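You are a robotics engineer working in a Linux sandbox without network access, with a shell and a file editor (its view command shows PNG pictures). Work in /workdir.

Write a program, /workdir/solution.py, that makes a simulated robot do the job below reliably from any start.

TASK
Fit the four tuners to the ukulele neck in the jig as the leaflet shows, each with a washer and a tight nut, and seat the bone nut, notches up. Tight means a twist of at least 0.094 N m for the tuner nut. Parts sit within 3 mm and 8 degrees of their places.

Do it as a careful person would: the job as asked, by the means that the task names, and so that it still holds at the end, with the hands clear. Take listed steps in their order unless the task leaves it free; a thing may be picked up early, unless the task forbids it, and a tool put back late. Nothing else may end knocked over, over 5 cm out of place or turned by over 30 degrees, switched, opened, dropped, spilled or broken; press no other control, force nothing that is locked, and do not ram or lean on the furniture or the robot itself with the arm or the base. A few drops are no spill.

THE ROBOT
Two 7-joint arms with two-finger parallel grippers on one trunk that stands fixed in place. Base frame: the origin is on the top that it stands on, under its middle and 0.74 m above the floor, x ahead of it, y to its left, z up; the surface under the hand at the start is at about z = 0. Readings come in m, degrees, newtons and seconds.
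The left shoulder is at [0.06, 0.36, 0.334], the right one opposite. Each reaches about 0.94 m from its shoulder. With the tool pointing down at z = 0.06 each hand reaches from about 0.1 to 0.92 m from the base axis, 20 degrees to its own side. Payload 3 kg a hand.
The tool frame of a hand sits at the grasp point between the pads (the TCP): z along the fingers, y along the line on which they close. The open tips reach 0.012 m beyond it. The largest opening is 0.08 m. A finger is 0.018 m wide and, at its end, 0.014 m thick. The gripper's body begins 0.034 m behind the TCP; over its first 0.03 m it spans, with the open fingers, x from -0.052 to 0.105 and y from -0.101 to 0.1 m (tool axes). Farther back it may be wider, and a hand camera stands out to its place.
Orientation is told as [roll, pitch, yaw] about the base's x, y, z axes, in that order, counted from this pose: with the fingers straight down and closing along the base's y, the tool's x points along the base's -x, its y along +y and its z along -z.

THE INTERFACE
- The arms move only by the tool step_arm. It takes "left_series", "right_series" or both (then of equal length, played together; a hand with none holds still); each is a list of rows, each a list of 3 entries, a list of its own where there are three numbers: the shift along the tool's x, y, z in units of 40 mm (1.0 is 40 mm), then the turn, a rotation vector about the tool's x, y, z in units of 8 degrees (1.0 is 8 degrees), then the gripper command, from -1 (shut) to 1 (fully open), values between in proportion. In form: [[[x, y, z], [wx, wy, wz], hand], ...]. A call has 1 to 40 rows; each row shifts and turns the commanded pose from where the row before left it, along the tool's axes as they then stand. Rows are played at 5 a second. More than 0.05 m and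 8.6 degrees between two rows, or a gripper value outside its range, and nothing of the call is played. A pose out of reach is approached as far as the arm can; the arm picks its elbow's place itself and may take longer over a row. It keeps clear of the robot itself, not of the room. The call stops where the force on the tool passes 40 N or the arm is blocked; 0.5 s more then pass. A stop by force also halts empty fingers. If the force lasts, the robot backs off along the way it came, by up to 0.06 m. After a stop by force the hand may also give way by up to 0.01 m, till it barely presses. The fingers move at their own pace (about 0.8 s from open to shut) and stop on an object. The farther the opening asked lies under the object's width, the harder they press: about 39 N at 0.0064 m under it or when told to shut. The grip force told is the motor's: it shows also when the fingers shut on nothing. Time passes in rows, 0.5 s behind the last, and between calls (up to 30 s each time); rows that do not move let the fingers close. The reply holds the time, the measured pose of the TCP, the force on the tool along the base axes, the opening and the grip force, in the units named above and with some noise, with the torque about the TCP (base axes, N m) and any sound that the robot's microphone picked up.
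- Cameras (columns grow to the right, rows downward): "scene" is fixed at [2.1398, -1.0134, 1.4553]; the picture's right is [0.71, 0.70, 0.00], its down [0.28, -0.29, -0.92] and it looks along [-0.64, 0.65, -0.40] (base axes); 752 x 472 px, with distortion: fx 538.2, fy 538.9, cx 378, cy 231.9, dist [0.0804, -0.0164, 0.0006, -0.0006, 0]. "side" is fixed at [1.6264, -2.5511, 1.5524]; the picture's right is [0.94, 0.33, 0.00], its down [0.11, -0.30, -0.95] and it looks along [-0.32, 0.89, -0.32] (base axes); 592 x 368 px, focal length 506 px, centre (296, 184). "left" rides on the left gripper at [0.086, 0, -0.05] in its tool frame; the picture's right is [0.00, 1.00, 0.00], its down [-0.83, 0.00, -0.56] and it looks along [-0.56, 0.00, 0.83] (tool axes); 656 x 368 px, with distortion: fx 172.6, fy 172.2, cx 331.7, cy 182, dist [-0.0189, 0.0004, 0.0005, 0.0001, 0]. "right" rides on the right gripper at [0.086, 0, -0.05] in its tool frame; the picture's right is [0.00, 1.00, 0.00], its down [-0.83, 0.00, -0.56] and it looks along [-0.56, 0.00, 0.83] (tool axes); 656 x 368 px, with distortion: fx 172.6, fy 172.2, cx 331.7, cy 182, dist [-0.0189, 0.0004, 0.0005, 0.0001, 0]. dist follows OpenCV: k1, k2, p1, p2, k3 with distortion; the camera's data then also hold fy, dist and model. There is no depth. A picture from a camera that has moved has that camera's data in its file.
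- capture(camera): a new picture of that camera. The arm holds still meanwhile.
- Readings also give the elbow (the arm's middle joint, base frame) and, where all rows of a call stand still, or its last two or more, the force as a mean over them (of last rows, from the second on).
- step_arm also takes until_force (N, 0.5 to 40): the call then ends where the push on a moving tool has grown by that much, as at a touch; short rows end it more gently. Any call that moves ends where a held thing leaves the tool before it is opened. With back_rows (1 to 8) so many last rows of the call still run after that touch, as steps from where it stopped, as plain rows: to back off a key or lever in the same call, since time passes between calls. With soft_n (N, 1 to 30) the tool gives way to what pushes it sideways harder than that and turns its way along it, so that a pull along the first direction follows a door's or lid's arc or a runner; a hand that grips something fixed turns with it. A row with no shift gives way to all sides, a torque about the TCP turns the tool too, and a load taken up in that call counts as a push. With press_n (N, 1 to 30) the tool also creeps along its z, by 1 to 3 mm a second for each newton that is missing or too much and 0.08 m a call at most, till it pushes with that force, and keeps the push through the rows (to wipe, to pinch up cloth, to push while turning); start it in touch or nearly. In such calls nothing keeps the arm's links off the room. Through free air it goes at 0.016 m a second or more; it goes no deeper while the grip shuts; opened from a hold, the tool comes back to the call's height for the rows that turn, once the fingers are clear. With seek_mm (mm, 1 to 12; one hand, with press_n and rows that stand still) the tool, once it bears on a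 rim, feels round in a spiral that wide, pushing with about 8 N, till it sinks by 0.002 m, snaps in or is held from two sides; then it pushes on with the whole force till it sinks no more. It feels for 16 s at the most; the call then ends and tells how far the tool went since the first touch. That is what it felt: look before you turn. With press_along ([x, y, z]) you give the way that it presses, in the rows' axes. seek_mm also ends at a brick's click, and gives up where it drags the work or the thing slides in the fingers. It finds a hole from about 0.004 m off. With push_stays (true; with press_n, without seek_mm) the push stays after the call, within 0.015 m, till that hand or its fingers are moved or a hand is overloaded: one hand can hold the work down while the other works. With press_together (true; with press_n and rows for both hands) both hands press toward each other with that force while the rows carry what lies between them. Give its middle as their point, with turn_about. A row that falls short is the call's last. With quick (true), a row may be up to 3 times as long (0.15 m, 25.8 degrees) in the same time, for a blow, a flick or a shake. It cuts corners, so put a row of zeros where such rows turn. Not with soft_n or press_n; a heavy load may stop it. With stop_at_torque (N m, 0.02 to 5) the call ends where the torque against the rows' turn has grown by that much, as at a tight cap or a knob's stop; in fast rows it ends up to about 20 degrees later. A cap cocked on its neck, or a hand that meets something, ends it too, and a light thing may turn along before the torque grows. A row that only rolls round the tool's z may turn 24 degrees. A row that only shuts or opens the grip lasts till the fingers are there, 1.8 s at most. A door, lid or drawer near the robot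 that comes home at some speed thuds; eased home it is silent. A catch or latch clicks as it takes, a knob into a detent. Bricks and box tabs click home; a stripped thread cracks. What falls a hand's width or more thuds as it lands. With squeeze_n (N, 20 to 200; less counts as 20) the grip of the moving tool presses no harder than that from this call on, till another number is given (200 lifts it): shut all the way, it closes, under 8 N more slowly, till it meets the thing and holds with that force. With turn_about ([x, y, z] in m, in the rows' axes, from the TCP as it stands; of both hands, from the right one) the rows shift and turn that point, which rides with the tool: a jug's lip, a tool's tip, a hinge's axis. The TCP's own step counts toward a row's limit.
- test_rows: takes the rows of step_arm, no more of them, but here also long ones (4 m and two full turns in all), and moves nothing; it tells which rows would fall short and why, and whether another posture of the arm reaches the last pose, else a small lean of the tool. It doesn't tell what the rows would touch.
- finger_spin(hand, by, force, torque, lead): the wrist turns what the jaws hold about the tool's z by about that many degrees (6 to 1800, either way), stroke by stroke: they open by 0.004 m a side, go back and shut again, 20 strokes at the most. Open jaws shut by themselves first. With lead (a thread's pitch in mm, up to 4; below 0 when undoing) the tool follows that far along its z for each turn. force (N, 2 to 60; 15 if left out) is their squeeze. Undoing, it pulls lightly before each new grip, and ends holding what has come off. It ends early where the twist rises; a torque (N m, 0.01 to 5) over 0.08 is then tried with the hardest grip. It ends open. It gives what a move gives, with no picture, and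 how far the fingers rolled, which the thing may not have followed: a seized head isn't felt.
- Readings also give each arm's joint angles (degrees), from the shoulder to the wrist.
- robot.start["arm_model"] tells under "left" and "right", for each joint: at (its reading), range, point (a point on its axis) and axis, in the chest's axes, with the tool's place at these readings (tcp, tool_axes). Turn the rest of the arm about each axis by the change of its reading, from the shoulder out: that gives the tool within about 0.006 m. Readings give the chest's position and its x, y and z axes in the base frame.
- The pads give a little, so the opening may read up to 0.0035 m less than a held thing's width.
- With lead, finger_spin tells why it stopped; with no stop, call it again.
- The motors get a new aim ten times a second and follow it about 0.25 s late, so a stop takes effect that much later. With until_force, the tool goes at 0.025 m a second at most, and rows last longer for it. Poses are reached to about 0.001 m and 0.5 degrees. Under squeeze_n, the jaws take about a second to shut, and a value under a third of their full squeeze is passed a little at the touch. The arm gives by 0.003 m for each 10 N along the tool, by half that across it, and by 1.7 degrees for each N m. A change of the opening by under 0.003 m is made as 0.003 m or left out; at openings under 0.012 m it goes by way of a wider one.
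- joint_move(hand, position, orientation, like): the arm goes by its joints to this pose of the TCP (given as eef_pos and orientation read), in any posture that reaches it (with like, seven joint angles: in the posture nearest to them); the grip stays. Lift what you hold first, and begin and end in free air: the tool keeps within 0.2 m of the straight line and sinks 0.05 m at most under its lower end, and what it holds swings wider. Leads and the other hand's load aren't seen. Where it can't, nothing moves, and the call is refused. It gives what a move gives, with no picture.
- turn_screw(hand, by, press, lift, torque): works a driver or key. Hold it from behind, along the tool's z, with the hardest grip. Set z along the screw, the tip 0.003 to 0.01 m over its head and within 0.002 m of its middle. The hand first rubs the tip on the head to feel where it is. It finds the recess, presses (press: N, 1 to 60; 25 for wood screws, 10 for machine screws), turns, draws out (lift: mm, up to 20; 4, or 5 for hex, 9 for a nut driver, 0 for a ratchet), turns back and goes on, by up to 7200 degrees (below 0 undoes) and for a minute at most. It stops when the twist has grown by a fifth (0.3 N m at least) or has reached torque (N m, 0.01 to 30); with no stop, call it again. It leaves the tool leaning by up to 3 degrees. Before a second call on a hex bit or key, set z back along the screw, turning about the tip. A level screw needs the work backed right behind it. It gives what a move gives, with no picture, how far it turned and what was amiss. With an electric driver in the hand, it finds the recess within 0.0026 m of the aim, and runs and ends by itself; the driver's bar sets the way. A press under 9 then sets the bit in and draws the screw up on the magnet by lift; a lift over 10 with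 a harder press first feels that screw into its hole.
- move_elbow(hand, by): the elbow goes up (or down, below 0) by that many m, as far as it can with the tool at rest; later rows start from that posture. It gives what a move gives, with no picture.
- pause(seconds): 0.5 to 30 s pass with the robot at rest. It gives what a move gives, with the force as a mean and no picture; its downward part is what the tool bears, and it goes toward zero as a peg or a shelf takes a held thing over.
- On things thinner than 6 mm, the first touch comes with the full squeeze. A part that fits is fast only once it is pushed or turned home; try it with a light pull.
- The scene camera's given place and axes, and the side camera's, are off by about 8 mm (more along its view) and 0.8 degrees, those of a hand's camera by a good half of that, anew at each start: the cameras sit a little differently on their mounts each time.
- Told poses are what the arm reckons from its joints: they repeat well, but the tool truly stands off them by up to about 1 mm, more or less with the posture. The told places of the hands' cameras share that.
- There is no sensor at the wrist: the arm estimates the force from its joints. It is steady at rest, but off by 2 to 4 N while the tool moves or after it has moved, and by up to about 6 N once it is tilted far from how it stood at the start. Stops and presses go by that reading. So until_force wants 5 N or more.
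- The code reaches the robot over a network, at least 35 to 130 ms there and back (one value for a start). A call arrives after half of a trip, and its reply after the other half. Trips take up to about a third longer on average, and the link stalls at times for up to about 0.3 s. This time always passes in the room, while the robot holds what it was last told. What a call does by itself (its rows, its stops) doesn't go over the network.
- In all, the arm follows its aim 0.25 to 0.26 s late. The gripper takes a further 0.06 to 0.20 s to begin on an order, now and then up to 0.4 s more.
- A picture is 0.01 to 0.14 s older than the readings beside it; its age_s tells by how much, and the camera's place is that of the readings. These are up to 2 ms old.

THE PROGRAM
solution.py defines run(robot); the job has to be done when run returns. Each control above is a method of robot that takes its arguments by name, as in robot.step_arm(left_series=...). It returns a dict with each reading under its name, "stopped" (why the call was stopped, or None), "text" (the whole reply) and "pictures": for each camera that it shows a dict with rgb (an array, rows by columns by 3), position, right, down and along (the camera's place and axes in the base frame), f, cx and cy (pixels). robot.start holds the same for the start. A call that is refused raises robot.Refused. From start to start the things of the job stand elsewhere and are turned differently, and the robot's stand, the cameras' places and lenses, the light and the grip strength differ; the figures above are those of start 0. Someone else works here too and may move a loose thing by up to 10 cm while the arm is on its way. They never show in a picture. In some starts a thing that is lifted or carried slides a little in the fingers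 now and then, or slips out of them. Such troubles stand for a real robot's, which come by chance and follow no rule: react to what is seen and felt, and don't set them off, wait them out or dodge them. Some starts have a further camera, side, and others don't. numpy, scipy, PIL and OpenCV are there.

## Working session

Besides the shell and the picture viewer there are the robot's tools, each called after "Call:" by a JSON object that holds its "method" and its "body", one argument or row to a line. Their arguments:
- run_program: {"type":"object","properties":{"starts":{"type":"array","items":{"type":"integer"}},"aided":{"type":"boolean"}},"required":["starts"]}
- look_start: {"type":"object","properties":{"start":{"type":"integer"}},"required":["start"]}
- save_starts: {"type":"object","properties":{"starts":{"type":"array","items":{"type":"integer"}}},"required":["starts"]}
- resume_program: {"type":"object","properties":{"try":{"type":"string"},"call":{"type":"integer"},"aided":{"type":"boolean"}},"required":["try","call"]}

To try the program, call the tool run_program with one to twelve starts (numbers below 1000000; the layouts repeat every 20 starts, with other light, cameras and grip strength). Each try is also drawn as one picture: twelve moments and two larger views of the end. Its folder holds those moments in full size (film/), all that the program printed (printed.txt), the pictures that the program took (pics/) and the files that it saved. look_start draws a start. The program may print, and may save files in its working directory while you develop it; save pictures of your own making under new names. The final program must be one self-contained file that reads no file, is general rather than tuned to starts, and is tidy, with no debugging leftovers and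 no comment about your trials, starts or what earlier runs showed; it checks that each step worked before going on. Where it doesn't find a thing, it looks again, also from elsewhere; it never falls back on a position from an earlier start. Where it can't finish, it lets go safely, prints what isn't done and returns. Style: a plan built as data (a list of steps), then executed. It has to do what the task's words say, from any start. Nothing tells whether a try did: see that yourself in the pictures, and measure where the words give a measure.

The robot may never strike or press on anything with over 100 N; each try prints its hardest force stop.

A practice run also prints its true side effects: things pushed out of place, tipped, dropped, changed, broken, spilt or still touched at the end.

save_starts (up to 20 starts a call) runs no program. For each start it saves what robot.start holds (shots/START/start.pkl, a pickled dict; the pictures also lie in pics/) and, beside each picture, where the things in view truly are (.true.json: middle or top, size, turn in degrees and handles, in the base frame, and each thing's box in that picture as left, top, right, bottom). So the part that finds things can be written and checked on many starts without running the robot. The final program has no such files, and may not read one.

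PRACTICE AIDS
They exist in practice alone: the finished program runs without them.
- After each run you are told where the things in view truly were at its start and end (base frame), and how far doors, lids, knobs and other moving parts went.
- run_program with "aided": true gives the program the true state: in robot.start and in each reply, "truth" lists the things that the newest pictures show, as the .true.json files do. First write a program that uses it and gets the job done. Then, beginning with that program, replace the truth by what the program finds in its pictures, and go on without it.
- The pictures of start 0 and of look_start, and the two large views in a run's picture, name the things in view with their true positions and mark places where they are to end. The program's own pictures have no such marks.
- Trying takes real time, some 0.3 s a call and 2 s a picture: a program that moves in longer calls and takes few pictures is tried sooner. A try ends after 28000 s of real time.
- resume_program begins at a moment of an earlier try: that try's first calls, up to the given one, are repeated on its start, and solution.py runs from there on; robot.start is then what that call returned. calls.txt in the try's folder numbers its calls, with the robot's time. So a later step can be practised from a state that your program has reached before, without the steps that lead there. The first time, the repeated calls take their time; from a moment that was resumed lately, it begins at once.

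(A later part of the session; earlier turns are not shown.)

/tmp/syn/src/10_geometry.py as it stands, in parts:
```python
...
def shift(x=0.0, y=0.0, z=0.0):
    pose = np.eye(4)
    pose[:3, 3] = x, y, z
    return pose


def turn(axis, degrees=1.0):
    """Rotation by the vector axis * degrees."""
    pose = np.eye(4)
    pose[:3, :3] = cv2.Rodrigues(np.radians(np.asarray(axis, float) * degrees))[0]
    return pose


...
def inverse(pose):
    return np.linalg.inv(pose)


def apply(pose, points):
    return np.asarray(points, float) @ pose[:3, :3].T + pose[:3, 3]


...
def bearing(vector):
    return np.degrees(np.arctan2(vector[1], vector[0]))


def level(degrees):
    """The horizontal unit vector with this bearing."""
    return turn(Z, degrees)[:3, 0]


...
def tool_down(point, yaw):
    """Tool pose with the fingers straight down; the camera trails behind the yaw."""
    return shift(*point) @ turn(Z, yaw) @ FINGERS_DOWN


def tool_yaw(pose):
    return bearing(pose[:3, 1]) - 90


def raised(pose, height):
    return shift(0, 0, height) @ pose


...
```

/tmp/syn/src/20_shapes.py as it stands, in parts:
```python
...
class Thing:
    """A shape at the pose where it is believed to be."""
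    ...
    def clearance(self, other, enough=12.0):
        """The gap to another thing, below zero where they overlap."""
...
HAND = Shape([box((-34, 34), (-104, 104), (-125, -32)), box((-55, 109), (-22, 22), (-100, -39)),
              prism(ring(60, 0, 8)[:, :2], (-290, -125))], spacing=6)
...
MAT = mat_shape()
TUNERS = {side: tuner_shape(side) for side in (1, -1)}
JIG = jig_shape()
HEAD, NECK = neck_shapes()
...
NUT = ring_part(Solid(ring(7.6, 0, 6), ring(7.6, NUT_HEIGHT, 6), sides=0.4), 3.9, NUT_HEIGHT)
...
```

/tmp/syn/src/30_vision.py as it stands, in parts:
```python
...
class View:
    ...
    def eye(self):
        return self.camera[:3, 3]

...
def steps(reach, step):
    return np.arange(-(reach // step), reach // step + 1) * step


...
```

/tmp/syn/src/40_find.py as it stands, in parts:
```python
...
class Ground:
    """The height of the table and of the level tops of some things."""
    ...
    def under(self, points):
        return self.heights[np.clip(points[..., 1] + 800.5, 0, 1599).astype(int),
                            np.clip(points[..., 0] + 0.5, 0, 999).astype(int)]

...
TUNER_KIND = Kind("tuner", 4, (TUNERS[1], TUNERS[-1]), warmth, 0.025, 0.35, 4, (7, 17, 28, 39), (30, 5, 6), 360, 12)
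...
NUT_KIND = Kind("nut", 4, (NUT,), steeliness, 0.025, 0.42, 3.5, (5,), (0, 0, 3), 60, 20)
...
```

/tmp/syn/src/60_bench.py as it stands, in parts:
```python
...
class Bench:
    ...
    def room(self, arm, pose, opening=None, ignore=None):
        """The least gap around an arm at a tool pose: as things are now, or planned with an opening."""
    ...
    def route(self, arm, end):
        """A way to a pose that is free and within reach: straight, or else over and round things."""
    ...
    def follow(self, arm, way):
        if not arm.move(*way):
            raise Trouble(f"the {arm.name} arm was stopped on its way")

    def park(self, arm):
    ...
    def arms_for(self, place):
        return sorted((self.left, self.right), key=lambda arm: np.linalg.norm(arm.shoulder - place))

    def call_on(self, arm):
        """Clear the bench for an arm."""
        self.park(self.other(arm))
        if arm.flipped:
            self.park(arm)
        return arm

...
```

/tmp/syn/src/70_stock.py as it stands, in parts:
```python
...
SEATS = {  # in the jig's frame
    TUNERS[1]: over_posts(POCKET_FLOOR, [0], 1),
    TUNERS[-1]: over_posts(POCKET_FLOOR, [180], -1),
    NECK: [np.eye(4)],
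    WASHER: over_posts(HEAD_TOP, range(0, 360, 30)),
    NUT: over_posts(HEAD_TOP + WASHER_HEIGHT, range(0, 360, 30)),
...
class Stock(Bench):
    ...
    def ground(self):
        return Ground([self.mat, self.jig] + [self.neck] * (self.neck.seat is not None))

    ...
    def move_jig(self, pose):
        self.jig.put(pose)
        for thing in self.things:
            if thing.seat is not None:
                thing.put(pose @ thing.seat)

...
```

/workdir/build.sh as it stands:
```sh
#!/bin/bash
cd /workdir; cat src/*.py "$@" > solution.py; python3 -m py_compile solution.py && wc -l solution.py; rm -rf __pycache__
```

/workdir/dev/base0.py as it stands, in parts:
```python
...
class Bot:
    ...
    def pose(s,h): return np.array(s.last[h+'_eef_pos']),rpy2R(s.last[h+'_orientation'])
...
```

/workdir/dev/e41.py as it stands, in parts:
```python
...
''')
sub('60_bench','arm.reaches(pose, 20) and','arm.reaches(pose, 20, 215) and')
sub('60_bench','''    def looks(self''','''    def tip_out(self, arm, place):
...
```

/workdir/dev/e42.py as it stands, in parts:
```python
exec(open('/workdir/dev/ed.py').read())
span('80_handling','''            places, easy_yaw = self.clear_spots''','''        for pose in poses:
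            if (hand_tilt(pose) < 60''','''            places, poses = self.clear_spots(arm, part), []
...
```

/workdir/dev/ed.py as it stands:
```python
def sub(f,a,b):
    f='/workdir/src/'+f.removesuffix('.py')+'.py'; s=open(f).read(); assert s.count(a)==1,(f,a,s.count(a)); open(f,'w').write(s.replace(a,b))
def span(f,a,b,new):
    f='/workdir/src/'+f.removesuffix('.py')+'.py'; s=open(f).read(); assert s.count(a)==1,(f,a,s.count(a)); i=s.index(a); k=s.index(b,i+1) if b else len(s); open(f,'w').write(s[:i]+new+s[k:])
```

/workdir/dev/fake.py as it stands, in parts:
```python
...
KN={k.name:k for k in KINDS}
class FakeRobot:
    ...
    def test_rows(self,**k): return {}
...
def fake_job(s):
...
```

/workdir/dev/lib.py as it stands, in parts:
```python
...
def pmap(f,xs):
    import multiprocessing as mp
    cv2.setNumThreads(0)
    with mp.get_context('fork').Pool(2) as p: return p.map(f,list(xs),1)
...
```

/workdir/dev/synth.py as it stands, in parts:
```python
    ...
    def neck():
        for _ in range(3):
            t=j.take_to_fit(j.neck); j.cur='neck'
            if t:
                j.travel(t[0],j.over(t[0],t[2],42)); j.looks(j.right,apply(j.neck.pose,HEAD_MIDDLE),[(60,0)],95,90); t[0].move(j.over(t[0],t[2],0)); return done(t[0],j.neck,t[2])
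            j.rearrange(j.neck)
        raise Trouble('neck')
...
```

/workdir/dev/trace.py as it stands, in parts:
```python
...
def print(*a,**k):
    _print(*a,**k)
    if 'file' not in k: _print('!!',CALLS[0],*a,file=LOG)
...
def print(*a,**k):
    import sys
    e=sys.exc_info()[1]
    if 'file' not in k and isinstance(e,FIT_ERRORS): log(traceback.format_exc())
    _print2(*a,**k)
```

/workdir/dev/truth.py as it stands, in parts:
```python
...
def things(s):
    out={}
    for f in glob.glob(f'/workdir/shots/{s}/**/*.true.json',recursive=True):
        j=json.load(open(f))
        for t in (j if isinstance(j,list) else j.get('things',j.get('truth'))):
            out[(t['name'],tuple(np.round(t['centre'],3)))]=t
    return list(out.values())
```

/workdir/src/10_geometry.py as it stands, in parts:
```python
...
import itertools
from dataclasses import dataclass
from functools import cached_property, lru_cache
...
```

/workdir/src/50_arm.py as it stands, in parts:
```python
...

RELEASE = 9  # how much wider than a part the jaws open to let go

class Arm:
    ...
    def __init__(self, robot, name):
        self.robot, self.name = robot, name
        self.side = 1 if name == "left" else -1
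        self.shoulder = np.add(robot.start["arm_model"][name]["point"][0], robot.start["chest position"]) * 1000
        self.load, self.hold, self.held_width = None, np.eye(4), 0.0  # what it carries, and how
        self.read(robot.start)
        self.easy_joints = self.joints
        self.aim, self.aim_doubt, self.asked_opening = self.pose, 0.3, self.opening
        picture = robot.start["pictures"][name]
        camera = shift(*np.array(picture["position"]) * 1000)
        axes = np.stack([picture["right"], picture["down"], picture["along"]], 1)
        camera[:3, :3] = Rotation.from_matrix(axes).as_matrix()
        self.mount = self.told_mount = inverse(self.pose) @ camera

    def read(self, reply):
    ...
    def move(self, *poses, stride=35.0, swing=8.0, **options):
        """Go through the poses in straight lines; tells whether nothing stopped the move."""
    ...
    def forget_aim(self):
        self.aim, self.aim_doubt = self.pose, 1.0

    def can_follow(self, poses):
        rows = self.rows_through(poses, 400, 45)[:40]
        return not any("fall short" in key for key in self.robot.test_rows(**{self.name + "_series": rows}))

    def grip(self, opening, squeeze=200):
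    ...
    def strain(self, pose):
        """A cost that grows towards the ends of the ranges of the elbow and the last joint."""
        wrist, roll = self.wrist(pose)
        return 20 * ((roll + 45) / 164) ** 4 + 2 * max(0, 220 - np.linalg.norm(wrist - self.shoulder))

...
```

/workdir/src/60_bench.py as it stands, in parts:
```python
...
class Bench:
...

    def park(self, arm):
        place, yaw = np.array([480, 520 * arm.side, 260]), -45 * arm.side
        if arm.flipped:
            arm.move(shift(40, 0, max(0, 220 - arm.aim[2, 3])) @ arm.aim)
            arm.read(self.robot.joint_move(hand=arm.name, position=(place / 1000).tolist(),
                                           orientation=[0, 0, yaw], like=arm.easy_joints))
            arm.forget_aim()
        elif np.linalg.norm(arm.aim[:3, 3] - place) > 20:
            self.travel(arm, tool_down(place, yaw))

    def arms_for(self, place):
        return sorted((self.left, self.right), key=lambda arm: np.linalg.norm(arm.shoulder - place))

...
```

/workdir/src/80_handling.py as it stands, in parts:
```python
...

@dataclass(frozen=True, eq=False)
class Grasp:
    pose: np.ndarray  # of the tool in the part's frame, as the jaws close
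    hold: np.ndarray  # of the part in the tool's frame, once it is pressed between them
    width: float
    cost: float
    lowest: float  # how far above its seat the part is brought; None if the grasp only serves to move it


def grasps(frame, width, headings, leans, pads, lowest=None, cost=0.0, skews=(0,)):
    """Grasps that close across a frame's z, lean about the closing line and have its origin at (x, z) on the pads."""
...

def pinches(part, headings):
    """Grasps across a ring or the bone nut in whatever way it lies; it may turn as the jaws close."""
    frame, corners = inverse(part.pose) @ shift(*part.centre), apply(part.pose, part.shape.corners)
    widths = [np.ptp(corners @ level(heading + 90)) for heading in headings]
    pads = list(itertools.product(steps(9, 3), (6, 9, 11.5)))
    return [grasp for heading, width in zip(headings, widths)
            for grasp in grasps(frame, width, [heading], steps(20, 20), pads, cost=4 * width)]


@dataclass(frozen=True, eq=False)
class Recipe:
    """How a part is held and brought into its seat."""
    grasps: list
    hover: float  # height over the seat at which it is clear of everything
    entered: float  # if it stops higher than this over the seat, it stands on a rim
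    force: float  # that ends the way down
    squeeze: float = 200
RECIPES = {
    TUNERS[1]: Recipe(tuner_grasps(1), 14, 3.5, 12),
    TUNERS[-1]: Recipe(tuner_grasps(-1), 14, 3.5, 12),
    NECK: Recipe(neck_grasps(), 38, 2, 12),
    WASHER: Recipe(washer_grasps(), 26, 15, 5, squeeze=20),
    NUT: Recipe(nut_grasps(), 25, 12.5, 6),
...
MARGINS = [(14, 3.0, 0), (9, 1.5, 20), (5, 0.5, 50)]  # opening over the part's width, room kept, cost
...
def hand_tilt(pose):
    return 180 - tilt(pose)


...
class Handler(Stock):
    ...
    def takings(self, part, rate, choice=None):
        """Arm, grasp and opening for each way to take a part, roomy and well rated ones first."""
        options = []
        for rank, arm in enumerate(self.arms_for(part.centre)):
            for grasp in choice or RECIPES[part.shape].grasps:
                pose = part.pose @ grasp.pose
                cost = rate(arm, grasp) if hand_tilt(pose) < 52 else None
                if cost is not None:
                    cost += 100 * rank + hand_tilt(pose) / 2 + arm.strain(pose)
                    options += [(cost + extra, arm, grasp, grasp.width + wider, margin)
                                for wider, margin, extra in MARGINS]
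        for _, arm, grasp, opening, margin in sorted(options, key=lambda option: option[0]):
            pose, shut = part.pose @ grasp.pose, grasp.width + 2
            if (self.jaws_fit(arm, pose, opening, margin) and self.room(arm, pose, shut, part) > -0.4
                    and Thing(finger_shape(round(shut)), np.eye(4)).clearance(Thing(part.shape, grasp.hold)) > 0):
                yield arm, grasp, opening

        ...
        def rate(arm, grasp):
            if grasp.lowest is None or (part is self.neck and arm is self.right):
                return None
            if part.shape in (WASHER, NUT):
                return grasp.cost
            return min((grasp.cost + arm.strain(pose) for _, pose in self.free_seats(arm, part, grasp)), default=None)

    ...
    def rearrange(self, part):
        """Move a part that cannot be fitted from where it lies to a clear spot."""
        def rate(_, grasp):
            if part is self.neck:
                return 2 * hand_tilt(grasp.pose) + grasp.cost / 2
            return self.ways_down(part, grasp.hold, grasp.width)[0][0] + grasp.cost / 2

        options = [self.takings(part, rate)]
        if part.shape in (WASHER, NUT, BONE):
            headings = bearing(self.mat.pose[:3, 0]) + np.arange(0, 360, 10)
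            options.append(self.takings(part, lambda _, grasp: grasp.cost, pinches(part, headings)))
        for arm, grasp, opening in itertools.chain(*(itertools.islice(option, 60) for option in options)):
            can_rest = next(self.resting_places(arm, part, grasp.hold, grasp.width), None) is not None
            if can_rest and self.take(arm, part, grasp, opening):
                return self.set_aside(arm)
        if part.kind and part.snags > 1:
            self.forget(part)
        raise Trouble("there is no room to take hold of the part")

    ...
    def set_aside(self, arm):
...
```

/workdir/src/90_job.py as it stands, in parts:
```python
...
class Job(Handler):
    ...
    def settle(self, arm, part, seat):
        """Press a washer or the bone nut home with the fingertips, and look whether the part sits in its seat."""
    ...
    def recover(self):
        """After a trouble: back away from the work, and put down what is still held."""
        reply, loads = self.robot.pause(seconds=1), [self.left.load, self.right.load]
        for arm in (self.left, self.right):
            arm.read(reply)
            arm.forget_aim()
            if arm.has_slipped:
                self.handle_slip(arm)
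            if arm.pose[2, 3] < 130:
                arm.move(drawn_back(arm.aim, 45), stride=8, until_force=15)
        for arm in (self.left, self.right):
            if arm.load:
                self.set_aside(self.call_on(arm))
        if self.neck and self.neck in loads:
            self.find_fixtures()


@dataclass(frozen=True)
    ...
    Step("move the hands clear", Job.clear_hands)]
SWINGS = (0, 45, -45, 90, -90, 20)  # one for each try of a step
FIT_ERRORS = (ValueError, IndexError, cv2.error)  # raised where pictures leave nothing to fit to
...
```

```bash
cd /workdir; awk '$1>=470 && $1<=545' runs/043_start118/moves.txt | cut -c1-170; sed -n '/== 11/,/== 14/p' runs/043_start118/log.txt | grep -E "take|tap"; awk '$1>=500 && $1<=535' runs/043_start118/calls.txt | awk '{printf "%s:%s ",$1,$4}'
```

```text
470 step_arm left 1 {'squeeze_n': 200} (395.0 -167.5 87.4) (0.2 0.0 -97.2) F (-1.0 -1.4 0.1) w26.2 j (93.8 41.3 -38.3 108.4 36.6 43.1 -62.5) 
471 step_arm left 6  (395.0 -167.2 117.6) (0.1 0.0 -97.2) F (-0.3 -0.7 0.1) w26.2 j (95.1 37.8 -40.1 109.1 33.6 45.3 -60.8) 
473 step_arm left 3  (395.2 -166.7 108.4) (0.1 0.0 -97.2) F (0.3 -1.2 -1.1) w12.2 j (94.4 38.7 -39.2 109.0 34.2 44.5 -61.2) 
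474 step_arm left 1 {'squeeze_n': 200} (395.2 -166.6 108.4) (0.1 0.0 -97.2) F (0.3 -1.3 -1.1) w12.2 j (94.4 38.7 -39.2 109.0 34.2 44.5 -61.2) 
475 step_arm left 15 {'until_force': 6} (395.3 -167.0 85.9) (0.1 0.0 -97.2) F (-0.4 -0.5 1.2) w12.2 j (93.5 41.3 -38.0 108.5 36.5 42.9 -62.5) stopped in row 14 (left hand
476 step_arm left 4 {'until_force': 6} (395.3 -167.1 85.9) (0.2 -0.2 -97.2) F (0.2 -1.2 6.6) w12.2 j (93.4 41.2 -37.9 108.6 36.6 42.6 -62.6) 
477 step_arm left 6  (395.0 -166.0 111.1) (0.1 0.0 -97.2) F (-0.1 -0.5 -1.0) w12.2 j (94.6 38.3 -39.5 109.3 33.9 44.6 -61.1) 
479 step_arm left 5  (439.9 -244.0 123.8) (0.1 0.0 -97.2) F (-0.3 -0.2 -0.2) w12.2 j (86.4 50.4 -37.4 84.7 33.9 56.5 -57.1) 
480 capture 111 left
482 step_arm left 5  (394.4 -172.6 124.3) (0.0 -0.1 -97.2) F (-0.7 -0.4 -0.7) w12.2 j (95.6 38.0 -40.9 108.0 33.7 46.7 -60.5) 
483 capture 112 left
485 step_arm left 5  (331.7 -230.5 124.5) (0.0 0.0 -97.2) F (0.3 -0.8 -0.8) w12.2 j (99.5 40.1 -38.2 102.9 32.3 48.4 -51.6) 
486 capture 113 left
488 step_arm left 24  (373.9 258.6 70.1) (-0.2 0.1 -97.3) F (0.0 -0.3 -0.5) w12.2 j (133.2 -8.3 -125.0 165.7 -35.7 11.9 -54.2) 
489 capture 114 left
491 step_arm left 4  (439.1 249.9 69.8) (0.1 -0.2 -97.3) F (0.4 -0.6 0.8) w12.2 j (140.1 -17.1 -132.8 153.8 -41.1 18.7 -51.7) 
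492 capture 115 left
494 step_arm left 5  (380.8 312.9 70.6) (-0.1 0.1 -97.3) F (0.2 -0.3 -0.6) w12.2 j (121.5 -7.5 -122.8 166.8 -35.0 11.1 -64.4) 
495 capture 116 left
498 step_arm left 8  (374.5 264.2 64.7) (0.3 -0.1 -65.0) F (0.3 -0.6 -0.8) w31.0 j (135.9 -10.0 -130.5 165.0 -43.4 11.1 -17.2) 
499 capture 117 left
500 step_arm left 5  (375.1 264.6 44.2) (0.2 -0.1 -65.0) F (0.2 -0.2 -0.4) w31.0 j (143.2 -16.5 -141.5 161.2 -61.7 11.6 -3.3) 
501 step_arm left 7 {'until_force': 8} (375.2 264.5 24.4) (-0.2 -0.2 -65.1) F (-0.6 -1.4 0.5) w31.0 j (137.8 -24.9 -138.9 157.2 -77.2 16.2 7.8) 
502 step_arm left 3  (375.2 264.5 24.3) (-0.2 -0.2 -65.1) F (0.1 -0.6 -0.1) w31.0 j (136.5 -25.5 -137.7 157.1 -77.9 17.0 8.2) 
503 step_arm left 3  (375.2 264.4 24.4) (-0.2 -0.2 -65.1) F (0.1 -0.7 0.2) w31.0 j (134.2 -26.4 -135.7 156.9 -79.0 18.2 8.8) 
504 step_arm left 1 {'squeeze_n': 20} (374.5 263.9 24.4) (-0.2 -0.2 -65.0) F (-0.1 0.2 0.0) w15.0 j (134.2 -26.5 -135.7 157.0 -79.2 18.2 9.1) 
505 step_arm left 6  (374.5 264.3 48.7) (-0.2 -0.2 -65.0) F (-0.8 0.8 0.1) w15.0 j (127.1 -20.7 -126.9 160.5 -67.8 17.5 0.1) 
507 step_arm left 6  (490.5 224.6 74.4) (0.1 -0.1 -62.0) F (-0.4 -0.4 0.1) w15.0 j (132.6 -31.1 -122.9 142.0 -54.8 32.0 -6.2) 
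521 capture 118 left
535 pause right 0 {'seconds': 1} (478.3 -520.4 260.4) (0.0 -0.3 45.0) F (1.0 -0.7 2.7) w16.6 j (6.0 -12.9 -26.9 143.0 -7.4 48.7 -60.5) 
536 step_arm left 8 {'until_force': 15} (490.2 224.9 119.5) (0.1 0.0 -62.0) F (-0.1 -0.5 0.6) w15.0 j (122.4 -25.2 -110.4 144.1 -44.4 34.8 -13.3) 
539 step_arm left 11  (505.0 249.4 43.8) (0.2 0.2 0.2) F (-0.4 -0.4 0.3) w15.0 j (139.7 -32.9 -133.9 139.2 -55.9 28.4 53.5) 
540 step_arm left 9 {'until_force': 7} (505.5 249.3 24.2) (0.2 0.2 0.2) F (-0.4 -1.5 -0.9) w15.0 j (139.8 -37.6 -134.9 137.2 -62.6 29.3 57.8) 
541 step_arm left 1 {'squeeze_n': 200} (505.5 249.3 24.2) (0.2 0.2 0.2) F (-0.4 -1.5 -0.9) w25.9 j (139.8 -37.6 -134.9 137.2 -62.6 29.3 57.8) 
542 step_arm left 6  (505.2 249.5 53.6) (0.2 0.2 0.2) F (-0.9 -1.0 -0.1) w25.9 j (134.9 -33.8 -128.9 139.4 -57.3 31.1 54.1) 
544 step_arm left 8  (516.4 338.4 69.9) (-0.1 0.2 45.0) F (-0.9 -0.8 -0.2) w25.9 j (128.1 -26.4 -132.3 141.9 -45.6 27.1 79.9) 
545 capture 119 left
  take left washer True tilt 15 yaw -85 open+14 cost 8 w16.0 miss (-0.4 0.0 0.1)
   tap (0.2 0.0 9.4)
  take left washer True tilt 0 yaw -65 open+14 cost 0 w15.0 miss (0.3 0.0 0.0)
   tap (0.6 -0.3 9.2)
  take left washer True tilt 0 yaw -26 open+14 cost 0 w15.0 miss (0.5 0.0 -0.3)
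   tap (-0.2 -0.4 9.4)
500:step_arm 501:step_arm 502:step_arm 503:step_arm 504:step_arm 505:step_arm 506:test_rows 507:step_arm 508:test_rows 509:test_rows 510:test_rows 511:test_rows 512:test_rows 513:test_rows 514:test_rows 515:test_rows 516:test_rows 517:test_rows 518:test_rows 519:test_rows 520:test_rows 521:capture 522:test_rows 523:test_rows 524:test_rows 525:test_rows 526:test_rows 527:test_rows 528:test_rows 529:test_rows 530:test_rows 531:test_rows 532:test_rows 533:test_rows 534:test_rows 535:pause 
```

```bash
cd /workdir; cat > /tmp/e.py <<'E'
exec(open('/workdir/dev/ed.py').read())
span('60_bench','    def park(self, arm):','    def arms_for','''    def park(self, arm):
        if arm.flipped or np.linalg.norm((arm.aim - arm.home)[:3, 3]) > 20:
            way = not arm.flipped and self.route(arm, arm.home)
            if way:
                return self.follow(arm, way)
            arm.move(shift(40, 0, max(0, 220 - arm.aim[2, 3])) @ arm.aim, until_force=20)
            arm.unwind()

''')
sub('50_arm','''        self.easy_joints = self.joints
''','''        self.home, self.easy_joints = tool_down((480, 520 * self.side, 260), -45 * self.side), self.joints
        self.cramped = False  # whether its posture has kept it from a move
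''')
sub('50_arm','''        return not any("fall short" in key for key in self.robot.test_rows(**{self.name + "_series": rows}))
''','''        falls_short = any("fall short" in key for key in self.robot.test_rows(**{self.name + "_series": rows}))
        self.cramped |= falls_short
        return not falls_short

    def unwind(self):
        """Go home by the joints, into a posture like that at the start."""
        self.cramped = False
        self.read(self.robot.joint_move(hand=self.name, position=(self.home[:3, 3] / 1000).tolist(),
                                        orientation=[0, 0, tool_yaw(self.home)], like=self.easy_joints))
        self.forget_aim()
''')
sub('90_job','''                self.set_aside(self.call_on(arm))
''','''                self.set_aside(self.call_on(arm))
            if arm.cramped:
                self.park(arm)
                arm.unwind()
''')
sub('90_job','SWINGS = (0, 45, -45, 90, -90, 20)','SWINGS = (0, 45, -45, 90, -90, 20, 0, -20, 65, -65)')
E
cat dev/ed.py; python /tmp/e.py; grep -n -A3 "def tool_yaw\|def tool_down" src/10_geometry.py; sed -n '/^def finger_shape/,$p' src/20_shapes.py; grep -n "REST_TOP\|^PEGS\|^POSTS" src/20_shapes.py | head -4; cat dev/deadzone.py
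```

```text
def sub(f,a,b):
    f='/workdir/src/'+f.removesuffix('.py')+'.py'; s=open(f).read(); assert s.count(a)==1,(f,a,s.count(a)); open(f,'w').write(s.replace(a,b))
def span(f,a,b,new):
    f='/workdir/src/'+f.removesuffix('.py')+'.py'; s=open(f).read(); assert s.count(a)==1,(f,a,s.count(a)); i=s.index(a); k=s.index(b,i+1) if b else len(s); open(f,'w').write(s[:i]+new+s[k:])
100:def tool_down(point, yaw):
101-    """Tool pose with the fingers straight down; the camera trails behind the yaw."""
102-    return shift(*point) @ turn(Z, yaw) @ FINGERS_DOWN
103-
--
105:def tool_yaw(pose):
106-    return bearing(pose[:3, 1]) - 90
107-
108-
def finger_shape(opening):
    """The fingers at this opening, in the tool's frame."""
    solids = []
    for side in (-1, 1):
        def section(inner, outer, half, z):
            return outline(rectangle((-half, half), side * (opening / 2 + np.array([inner, outer]))), z)
        solids += [Solid(section(0, 14, 9, FINGERTIP), section(0, 14, 9, -6)),
                   Solid(section(7, 15, 10, -6), section(11, 26, 12, -21)),
                   Solid(section(11, 26, 12, -21), section(11, 26, 12, -36))]
    return Shape(solids, spacing=3)


HAND = Shape([box((-34, 34), (-104, 104), (-125, -32)), box((-55, 109), (-22, 22), (-100, -39)),
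              prism(ring(60, 0, 8)[:, :2], (-290, -125))], spacing=6)
FOREARM = Shape([prism(ring(80, 0, 8)[:, :2], (-60, 250))], spacing=15)
LEAFLET = Shape([Solid(outline(rectangle((-92.5, 92.5), (-210, 210)), 0),
                       outline(rectangle((-3, 3), (-210, 210)), 265))], spacing=8)
MAT = mat_shape()
TUNERS = {side: tuner_shape(side) for side in (1, -1)}
JIG = jig_shape()
HEAD, NECK = neck_shapes()
WASHER = ring_part(cone((8.5, 8.5), (0, WASHER_HEIGHT), rims=(0.3, 1), sides=0), 4.15, WASHER_HEIGHT)
NUT = ring_part(Solid(ring(7.6, 0, 6), ring(7.6, NUT_HEIGHT, 6), sides=0.4), 3.9, NUT_HEIGHT)
BONE = bone_shape()


144:POSTS = [(19.0, -173.0), (19.0, -127.0), (-19.0, -173.0), (-19.0, -127.0)]
145:PEGS = [(0.0, 258.0), (0.0, 304.0), (-46.0, 258.0), (-46.0, 304.0)]
146:PEG_SHOULDER, REST_TOP = 18.0, 48.0
147:REST_MIDDLE = (165.0, -150.0, REST_TOP)
exec(open('/workdir/dev/fake.py').read())
import sys
kind=KN[sys.argv[1]]
XS=(-100,-72,-50,-30,0,30,50,70,90,110,130); YS=(-250,-222,-190,-150,-110,-60,40,130,195,225)
def one(xy):
    j=fake_job(0); j.things=j.things[:4]; j.neck.seat=np.eye(4)
    for sh in TUNERS.values():
        for s in SEATS[sh]: t=Thing(sh,s,TUNER_KIND); t.seat=s; j.things.append(t)
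    j.move_jig(j.jig.pose)
    p=j.jig.pose@shift(*xy)@turn(Z,17); G=Ground([j.mat,j.jig]+[j.neck]*(xy[0]==0))
    p=raised(p,G.under(p[:3,3])); part=Thing(kind.shapes[0],p,kind)
    if min(part.clearance(t) for t in j.things)<-1: return ' #'
    j.things.append(part); r=next(j.takings(part,lambda a,g:g.cost if a is j.arms_for(part.centre)[0] else None),None)
    return ' X' if r is None else '%2d'%(hand_tilt(p@r[1].pose)//10)
R=pmap(one,[(x,y) for y in YS for x in XS])
print('    ',*['%4d'%x for x in XS])
for i,y in enumerate(YS): print('%4d'%y,*['  '+r for r in R[i*len(XS):(i+1)*len(XS)]])
```

```bash
cd /workdir; sed -n '/== 18/,$p' runs/043_start120/log.txt | cut -c1-130 | head -30; ./build.sh; sed -i 's/^XS=.*/XS=(-100,-85,-72,-50,-30,0,30,50,68,76,85,95,110,130); YS=(-250,-222,-190,-150,-126,-100,-60,40,130,195,225)/' dev/deadzone.py; time OMP_NUM_THREADS=1 python dev/deadzone.py nut
```

```text
== 18 screw on and tighten nut 4 call 656 real 1777
  look 146 nut (100.5 423.1 0.0) y16 t0 s0.70 true+1.1 moved 1.1
  hover 147 m0.71 w78 (-0.4 0.4 0.0)
  take left nut True tilt 0 yaw -45 open+14 cost 0 w12.2 miss (-0.8 0.0 -0.0)
  hold 148 m0.65 w12.2 true (1.7 0.4 -0.1) 
  jig 148 1 True (-0.5 0.5) m0.55
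   STOP 683 step_arm stopped in row 3 (left hand): the held thing left the tool; the commanded pose is now the measured one
   SOUND 683 thud
!! 683 screw on and tighten nut 4: the left arm was stopped on its way
 search head
  jig 151 3 True (0.1 0.7) m0.60
 survey (30.9 -128.5 113.7)
  noticed 156 nut (76.2 -126.1 10.0) y36 t0 s0.69 true+0.4
  look 159 nut (76.5 -125.6 10.0) y37 t5 s0.84 true+0.5 moved 0.4
!! 721 screw on and tighten nut 4: there is no room to take hold of the part
  look 162 nut (76.1 -125.9 10.0) y38 t0 s0.77 true+0.5 moved 0.2
!! 732 screw on and tighten nut 4: there is no room to take hold of the part
  look 165 nut (76.1 -125.8 10.0) y-24 t0 s0.78 true+0.6 moved 0.2
  forget nut (76.1 -125.8 10.0) y-24 t0 s0.78 true+0.6
!! 743 screw on and tighten nut 4: there is no room to take hold of the part
 search head
  jig 168 3 True (0.2 0.2) m0.63
 survey (30.9 -128.5 113.7)
  hunch nut (-32.1 -107.3 58.0) y0 t0 s0.00 true+29.1
  hunch nut (146.7 -180.1 12.0) y0 t0 s0.00 true+88.6
  hunch nut (-30.3 -192.8 74.0) y0 t0 s0.00 true+22.5
  look 176 nut (-33.8 -103.6 56.4) y12 t31 s0.20 true+34.9 moved 5.9
  forget nut (-32.1 -107.3 58.0) y0 t0 s0.00 true+29.1
  look 179 nut (151.7 -183.9 10.7) y127 t44 s0.10 true+93.4 moved 5.6
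  forget nut (146.7 -180.1 12.0) y0 t0 s0.00 true+88.6
2155 solution.py
     -100  -85  -72  -50  -30    0   30   50   68   76   85   95  110  130
-250    X    1    1    1    1    1    1    0    0    0    0    0    0    0
-222    X    X    X    X    X    X    X    X    2    0    0    0    0    0
-190    X    X    X    X    #    0    #    X    X    X    0    0    1    0
-150    X    X    X    X    #    0    #    X    X    X    X    0    0    0
-126    X    X    X    X    #    0    #    X    X    X    X    0    0    0
-100    X    X    X    X    #    #    #    X    X    1    0    0    0    0
 -60    X    X    X    X    X    0    X    1    X    0    0    0    0    0
  40    X    X    X    X    X    0    X    5    X    0    0    0    0    0
 130    X    X    X    X    X    0    X    X    X    0    0    0    0    0
 195    X    X    X    X    X    0    X    3    X    0    0    0    0    0
 225    X    0    X    X    X    X    X    X    3    0    0    0    0    0
real	4m2.803s
user	8m0.543s
sys	0m0.177s
```

```bash
cd /workdir; cat > /tmp/e.py <<'E'
exec(open('/workdir/dev/ed.py').read())
sub('80_handling','''    lowest: float  # how far above its seat the part is brought; None if the grasp only serves to move it
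''','''    lowest: float  # how far above its seat the part is brought; None if the grasp only serves to move it
    rake: float = 0.0  # how far one finger draws the part to the middle as the jaws close
''')
span('80_handling','def pinches(','@dataclass(frozen=True, eq=False)\nclass Recipe','''def pinches(part, headings):
    """Grasps across a ring or the bone nut in whatever way it lies; it may turn as the jaws close."""
    frame, corners = inverse(part.pose) @ shift(*part.centre), apply(part.pose, part.shape.corners)
    widths = [np.ptp(corners @ level(heading + 90)) for heading in headings]
    pads = list(itertools.product(steps(9, 3), (6, 9, 11.5)))
    return [grasp for heading, width in zip(headings, widths)
            for grasp in grasps(frame, width, [heading], steps(30, 10), pads, cost=4 * width)]


def raking(choice):
    """The same grasps with the hand set off to either side, as far as the open jaws allow."""
    return [replace(grasp, pose=grasp.pose @ shift(0, side * rake, 0), rake=rake)
            for grasp in choice for rake in [(WIDEST - 10 - grasp.width) / 2] for side in (-1, 1)]


''')
sub('80_handling','''options += [(cost + extra, arm, grasp, grasp.width + wider, margin)''','''options += [(cost + extra, arm, grasp, min(WIDEST, grasp.width + 2 * grasp.rake + wider), margin)''')
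sub('80_handling','''            headings = bearing(self.mat.pose[:3, 0]) + np.arange(0, 360, 10)
            options.append(self.takings(part, lambda _, grasp: grasp.cost, pinches(part, headings)))
''','''            direct = pinches(part, bearing(self.jig.pose[:3, 0]) + np.arange(0, 360, 10))
            options += [self.takings(part, lambda _, grasp: grasp.cost, choice) for choice in (direct, raking(direct))]
''')
sub('50_arm','RELEASE = 9 ','WIDEST = 80  # opening of the jaws\nRELEASE = 9 ')
sub('10_geometry','from dataclasses import dataclass','from dataclasses import dataclass, replace')
E
python /tmp/e.py; ./build.sh; cat > dev/deadzone.py <<'E'
exec(open('/workdir/dev/fake.py').read())
import sys,time
kind=KN[sys.argv[1]]; XS,YS=eval(sys.argv[2]),eval(sys.argv[3])
def one(xy):
    j=fake_job(0); j.things=j.things[:4]; j.neck.seat=np.eye(4)
    for sh in TUNERS.values():
        for s in SEATS[sh]: t=Thing(sh,s,TUNER_KIND); t.seat=s; j.things.append(t)
    j.move_jig(j.jig.pose)
    p=j.jig.pose@shift(*xy)@turn(Z,17); G=Ground([j.mat,j.jig]+[j.neck]*(xy[0]==0))
    p=raised(p,G.under(p[:3,3])); part=Thing(kind.shapes[0],p,kind)
    if min(part.clearance(t) for t in j.things)<-1: return '  #'
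    j.things.append(part); d=pinches(part,bearing(j.jig.pose[:3,0])+np.arange(0,360,10)); t=time.time()
    for n,c in (('g',None),('p',d),('r',raking(d))):
        r=next(j.takings(part,lambda a,g:g.cost if a is j.arms_for(part.centre)[0] else None,c),None)
        if r: return ' %s%d'%(n,hand_tilt(p@r[1].pose)//10)
    return 'X%2d'%min(99,time.time()-t)
R=pmap(one,[(x,y) for y in YS for x in XS])
print('    ',*['%4d'%x for x in XS])
for i,y in enumerate(YS): print('%4d'%y,*[' '+r for r in R[i*len(XS):(i+1)*len(XS)]])
E
time OMP_NUM_THREADS=1 python dev/deadzone.py nut '(-85,-50,50,68,76,85)' '(-222,-190,-150,-126,-100,40)'
```

```text
2163 solution.py
Still running in the background as job /tmp/bash_jobs.1000/9364e70bbaa7 (pid 13253).
```

```bash
cd /workdir; cat /tmp/bash_jobs.1000/9364e70bbaa7/stdout; sed -n '1,140p' src/20_shapes.py; grep -n -A28 "^class Ground" src/*.py | cut -d- -f3-
```

```text
2163 solution.py
# ---------------------------------------------------------------- shapes

class Solid:
    """A convex body between two outlines with equally many corners."""

    def __init__(self, bottom, top, smooth=False, rims=(1.0, 1.0), sides=1.0):
        bottom, top = np.asarray(bottom, float), np.asarray(top, float)
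        count = len(bottom)
        self.corners = np.vstack([bottom, top])
        walls = np.cross(np.roll(bottom, -1, 0) - bottom, top - bottom)
        caps = [np.cross(rim[1] - rim[0], rim[2] - rim[1]) for rim in (bottom, top)]
        normals = unit(np.vstack([walls, caps]))
        anchors = np.vstack([bottom, bottom[:1], top[:1]])
        outward = np.sign(((anchors - self.corners.mean(0)) * normals).sum(1))
        self.normals = normals * outward[:, None]
        self.offsets = (anchors * self.normals).sum(1)
        self.edges = []  # start, end, the two faces' normals, outline only, weight
        for i in range(count):
            wall, before = self.normals[i], self.normals[i - 1]
            self.edges.append((bottom[i], top[i], wall, before, smooth, sides))
            for rim, cap, weight in zip((bottom, top), self.normals[count:], rims):
                self.edges.append((rim[i], rim[(i + 1) % count], wall, cap, False, weight))


def ring(radius, z, count=20, x=0.0, y=0.0):
    angles = np.arange(count) * 2 * np.pi / count
    return np.c_[x + radius * np.cos(angles), y + radius * np.sin(angles), np.full(count, z)]


def outline(corners, z):
    return np.c_[corners, np.full(len(corners), z)]


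def rectangle(xs, ys):
    return [(xs[0], ys[0]), (xs[1], ys[0]), (xs[1], ys[1]), (xs[0], ys[1])]


def mirrored(half):
    """A closed outline from its half at positive x."""
    return list(half) + [(-x, y) for x, y in half[::-1] if x]


def prism(corners, zs, **options):
    return Solid(outline(corners, zs[0]), outline(corners, zs[1]), **options)


def box(xs, ys, zs, **options):
    return prism(rectangle(xs, ys), zs, **options)


def cone(radii, zs, frame=np.eye(4), **options):
    ends = [apply(frame, ring(radius, z)) for radius, z in zip(radii, zs)]
    return Solid(*ends, smooth=True, **options)


def marks(points, facing=Z, closed=True, weight=1.0):
    """Edges drawn on a face."""
    points = np.asarray(points, float)
    pairs = zip(points, np.roll(points, -1, 0)) if closed else zip(points, points[1:])
    return [(start, end, facing, facing, False, weight) for start, end in pairs]


class Shape:
    """Solids and marks, sampled along their edges."""

    def __init__(self, solids, drawn=(), spacing=1.5):
        self.solids = solids
        self.corners = np.vstack([solid.corners for solid in solids])
        self.centre = (self.corners.min(0) + self.corners.max(0)) / 2
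        self.half = self.corners.max(0) - self.centre
        self.normals = np.vstack([solid.normals for solid in solids])
        self.offsets = np.concatenate([solid.offsets for solid in solids])
        self.first_face = np.cumsum([0] + [len(solid.offsets) for solid in solids[:-1]])
        samples = []
        for start, end, *rest in [edge for solid in solids for edge in solid.edges] + list(drawn):
            count = max(1, round(np.linalg.norm(end - start) / spacing))
            samples += [(start + (end - start) * (i + 0.5) / count, unit(end - start), *rest)
                        for i in range(count)]
        columns = [np.array(column) for column in zip(*samples)]
        self.skeleton = np.vstack([columns[0], self.corners])
        (self.points, self.tangents, self.face_a, self.face_b, self.outline_only,
         self.weights) = (column[columns[-1] > 0] for column in columns)

    def distance(self, points):
        """Distance of points from the body, below zero inside it."""
        heights = points @ self.normals.T - self.offsets
        return np.maximum.reduceat(heights, self.first_face, axis=1).min(1)

    def hides(self, points, eye, margin):
        """Whether the body, grown by a margin, stands between the eye and each point."""
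        heights = points @ self.normals.T - self.offsets - margin
        rates = (eye - points) @ self.normals.T
        crossing = -heights / np.where(np.abs(rates) < 1e-9, 1e-9, rates)
        enter = np.maximum.reduceat(np.where(rates < 0, crossing, 0), self.first_face, axis=1)
        leave = np.minimum.reduceat(np.where(rates < 0, 1, crossing), self.first_face, axis=1)
        return (np.maximum(enter, 0) < np.minimum(leave, 1)).any(1)

    def in_sight(self, eye):
        """Which edge samples show from an eye in the shape's frame."""
        sight = eye - self.points
        front_a, front_b = (sight * self.face_a).sum(1) > 0, (sight * self.face_b).sum(1) > 0
        seen = np.flatnonzero(np.where(self.outline_only, front_a ^ front_b, front_a | front_b))
        return seen[~self.hides(self.points[seen], eye, -0.4)]


class Thing:
    """A shape at the pose where it is believed to be."""

    def __init__(self, shape, pose, kind=None, score=0.0):
        self.shape, self.kind = shape, kind
        self.score = score  # how well it matched the pictures
        self.seat = None  # its pose in the jig's frame, once it is fitted
        self.snags = 0  # how often handling it has failed
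        self.put(pose)

    def put(self, pose):
        corners = apply(pose, self.shape.corners)
        self.pose, self.low, self.high = pose, corners.min(0), corners.max(0)

    @property
    def centre(self):
        return apply(self.pose, self.shape.centre)

    def clearance(self, other, enough=12.0):
        """The gap to another thing, below zero where they overlap."""
        least = max((self.low - other.high).max(), (other.low - self.high).max())
        if least > enough:
            return least
        least, between_them = enough, inverse(other.pose) @ self.pose
        for body, points in ((other.shape, apply(between_them, self.shape.skeleton)),
                             (self.shape, apply(inverse(between_them), other.shape.skeleton))):
            near = (np.abs(points - body.centre) < body.half + enough).all(1)
            if near.any():
                least = min(least, body.distance(points[near]).min())
        return least


# ---------------------------------------------------------------- the parts
# The jig's frame lies on the bench under its middle, with the neck's head towards -y.
# The neck's frame is the jig's when it is seated; the others' z is up when they are fitted.
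src/40_find.py:102:class Ground:
    """The height of the table and of the level tops of some things."""

    def __init__(self, things):
        self.heights = np.zeros((1600, 1000), np.float32)
        tops = [apply(thing.pose, solid.corners) for thing in things for solid in thing.shape.solids]
        for top in sorted(tops, key=lambda top: top[:, 2].max()):
            corners = np.round(top[:, :2] + (0, 800)).astype(np.int32)
            cv2.fillConvexPoly(self.heights, cv2.convexHull(corners), float(top[:, 2].max()))

    def under(self, points):
        return self.heights[np.clip(points[..., 1] + 800.5, 0, 1599).astype(int),
                            np.clip(points[..., 0] + 0.5, 0, 999).astype(int)]

    def settle(self, shape, poses):
        """The poses, raised or lowered till the shape touches the ground."""
        points = shape.skeleton[::len(shape.skeleton) // 60 + 1]
        points = np.vstack([points, shape.corners[::len(shape.corners) // 60 + 1]]).astype(np.float32)
        points = points @ poses[:, :3, :3].transpose(0, 2, 1).astype(np.float32) + poses[:, None, :3, 3]
        poses = poses.copy()
        poses[:, 2, 3] += (self.under(points) - points[..., 2]).max(1)
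        return poses


def paleness(colours):
    """Grey and white stand out from the green mat, the wood and any mix of the two."""
    value = np.log(colours + 8.0) @ (0.4, -1.4, 1)
    return value + 1.5 - cv2.medianBlur(np.clip(value * 100 + 150, 0, 255).astype(np.uint8), 25) / 100
```

```bash
cd /workdir; kill -- -$(cat /tmp/bash_jobs.1000/9364e70bbaa7/pid); cat > /tmp/e.py <<'E'
exec(open('/workdir/dev/ed.py').read())
span('80_handling','''        options = []
        for rank, arm in enumerate(self.arms_for(part.centre)):''','''        for _, arm, grasp, opening, margin in sorted''','''        choice, options = choice or RECIPES[part.shape].grasps, []
        poses = part.pose @ np.array([grasp.pose for grasp in choice])
        above_ground = (self.ground().settle(HAND, poses) - poses)[:, 2, 3] < 1
        for rank, arm in enumerate(self.arms_for(part.centre)):
            for grasp, pose in itertools.compress(zip(choice, poses), above_ground):
                cost = rate(arm, grasp) if hand_tilt(pose) < 52 else None
                if cost is not None:
                    cost += 100 * rank + hand_tilt(pose) / 2 + arm.strain(pose)
                    options += [(cost + extra, arm, grasp, min(WIDEST, grasp.width + 2 * grasp.rake + wider), margin)
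                                for wider, margin, extra in MARGINS]
''')
E
python /tmp/e.py; ./build.sh; cat > /tmp/a.py <<'E'
exec(open('/workdir/dev/fake.py').read())
import time
j=fake_job(0); j.things=j.things[:4]; j.neck.seat=np.eye(4)
for sh in TUNERS.values():
    for s in SEATS[sh]: t=Thing(sh,s,TUNER_KIND); t.seat=s; j.things.append(t)
j.move_jig(j.jig.pose)
for xy in ((76,-126),(76,-150),(-85,0),(50,-150)):
    p=j.jig.pose@shift(*xy)@turn(Z,17); p=raised(p,j.ground().under(p[:3,3])); part=Thing(NUT,p,NUT_KIND)
    t=time.time(); d=pinches(part,np.arange(0,360,10)); r=raking(d); t1=time.time()-t
    for c in (d,r):
        poses=part.pose@np.array([g.pose for g in c]); t=time.time()
        ok=(j.ground().settle(HAND,poses)-poses)[:,2,3]<1; t2=time.time()-t
        sub=poses[ok][::20]; t=time.time(); R=[j.room(j.right,q,20) for q in sub]; t3=(time.time()-t)/max(1,len(sub))
        H=[min(Thing(HAND,q).clearance(x) for x in j.things) for q in sub]
        print(xy,len(c),ok.sum(),'t %.1f %.2f room %.4f'%(t1,t2,t3),'hand ok',np.mean(np.array(H)>-.4).round(2))
print(len(HAND.skeleton),len(NECK.skeleton),len(JIG.skeleton),len(MAT.skeleton))
E
OMP_NUM_THREADS=1 python /tmp/a.py
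```

```text
2164 solution.py
(76, -126) 5292 118 t 0.3 0.04 room 0.0037 hand ok 0.0
(76, -126) 10584 324 t 0.3 0.05 room 0.0023 hand ok 0.29
(76, -150) 5292 139 t 0.3 0.01 room 0.0022 hand ok 0.0
(76, -150) 10584 367 t 0.3 0.02 room 0.0021 hand ok 0.05
(-85, 0) 5292 656 t 0.3 0.02 room 0.0013 hand ok 0.0
(-85, 0) 10584 1608 t 0.3 0.04 room 0.0013 hand ok 0.0
(50, -150) 5292 743 t 0.3 0.01 room 0.0027 hand ok 0.08
(50, -150) 10584 1340 t 0.3 0.02 room 0.0025 hand ok 0.1
808 2476 1552 1570
```

```bash
cd /workdir; time OMP_NUM_THREADS=1 timeout 550 python dev/deadzone.py nut '(-85,-70,-50,-30,30,50,68,76,85)' '(-222,-190,-150,-126,-100,40,130,225)'
```

```text
      -85  -70  -50  -30   30   50   68   76   85
-222  X 6  X 6  X 9  X10  X11   r1   g2   g0   g0
-190  X 5  X 7  X25    #    #   r1   r1   p1   g0
-150  X12  X11  X23    #    #  X18  X 3   r0   p0
-126  X13  X 9  X18    #    #  X15  X 3   r1   p1
-100  X11  X 7  X14    #    #   r3   r1   g1   g0
  40  X10  X 7  X 6  X 2  X 3   g5   p1   g0   g0
 130  X11  X 9  X 7  X 3  X 3   p1   p1   g0   g0
 225   g0   p1   p3   p3   p3   p3   g3   g0   g0
real	3m21.494s
user	6m37.454s
sys	0m1.153s
```

```bash
cd /workdir; for s in 113 114 115 116 117 119 127 128 137; do echo "-- $s"; grep -E '^!!|STOP' runs/043_start$s/log.txt | grep -v "held thing left" | cut -c1-130; tail -1 runs/043_start$s/log.txt; done
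```

```text
-- 113
!! 781 The tuners, washers, nuts and the bone nut are fitted.
end real 1996 calls 781
-- 114
!! 446 put on washer 2: the left arm was stopped on its way
!! 533 put on washer 3: the left arm was stopped on its way
!! 591 put on washer 3: the left arm was stopped on its way
!! 697 put on washer 4: the jaws did not close on the part
!! 731 put on washer 4: the left arm was stopped on its way
   STOP 765 step_arm stopped in row 1 (left hand): the force on the tool passed its limit at 40 N (the readings are from after the
!! 1058 The tuners, washers, nuts and the bone nut are fitted.
end real 2566 calls 1058
-- 115
!! 141 put in tuner 1: the part does not go into its place
!! 418 put on washer 1: the left arm was stopped on its way
!! 457 put on washer 1: the right arm was stopped on its way
!! 896 The tuners, washers, nuts and the bone nut are fitted.
end real 2415 calls 896
-- 116
   STOP 203 step_arm stopped in row 4 (right hand): the arm was blocked (arm near the robot's body); the commanded pose is now the
!! 203 put in tuner 3: the right arm was stopped on its way
!! 478 put on washer 1: the washer is not seen in its place
!! 846 The tuners, washers, nuts and the bone nut are fitted.
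end real 2340 calls 846
-- 117
   STOP 761 step_arm out of reach
   STOP 762 step_arm out of reach
!! 853 The tuners, washers, nuts and the bone nut are fitted.
end real 2117 calls 853
-- 119
!! 699 The tuners, washers, nuts and the bone nut are fitted.
end real 1827 calls 699
-- 127
!! 760 The tuners, washers, nuts and the bone nut are fitted.
end real 2052 calls 760
-- 128
!! 474 put on washer 2: the left arm was stopped on its way
!! 850 The tuners, washers, nuts and the bone nut are fitted.
end real 2259 calls 850
-- 137
   STOP 932 step_arm out of reach
   STOP 933 step_arm out of reach
   STOP 934 step_arm out of reach
!! 935 seat the bone nut: the jaws met something on their way down
!! 1056 The tuners, washers, nuts and the bone nut are fitted.
end real 2392 calls 1056
```

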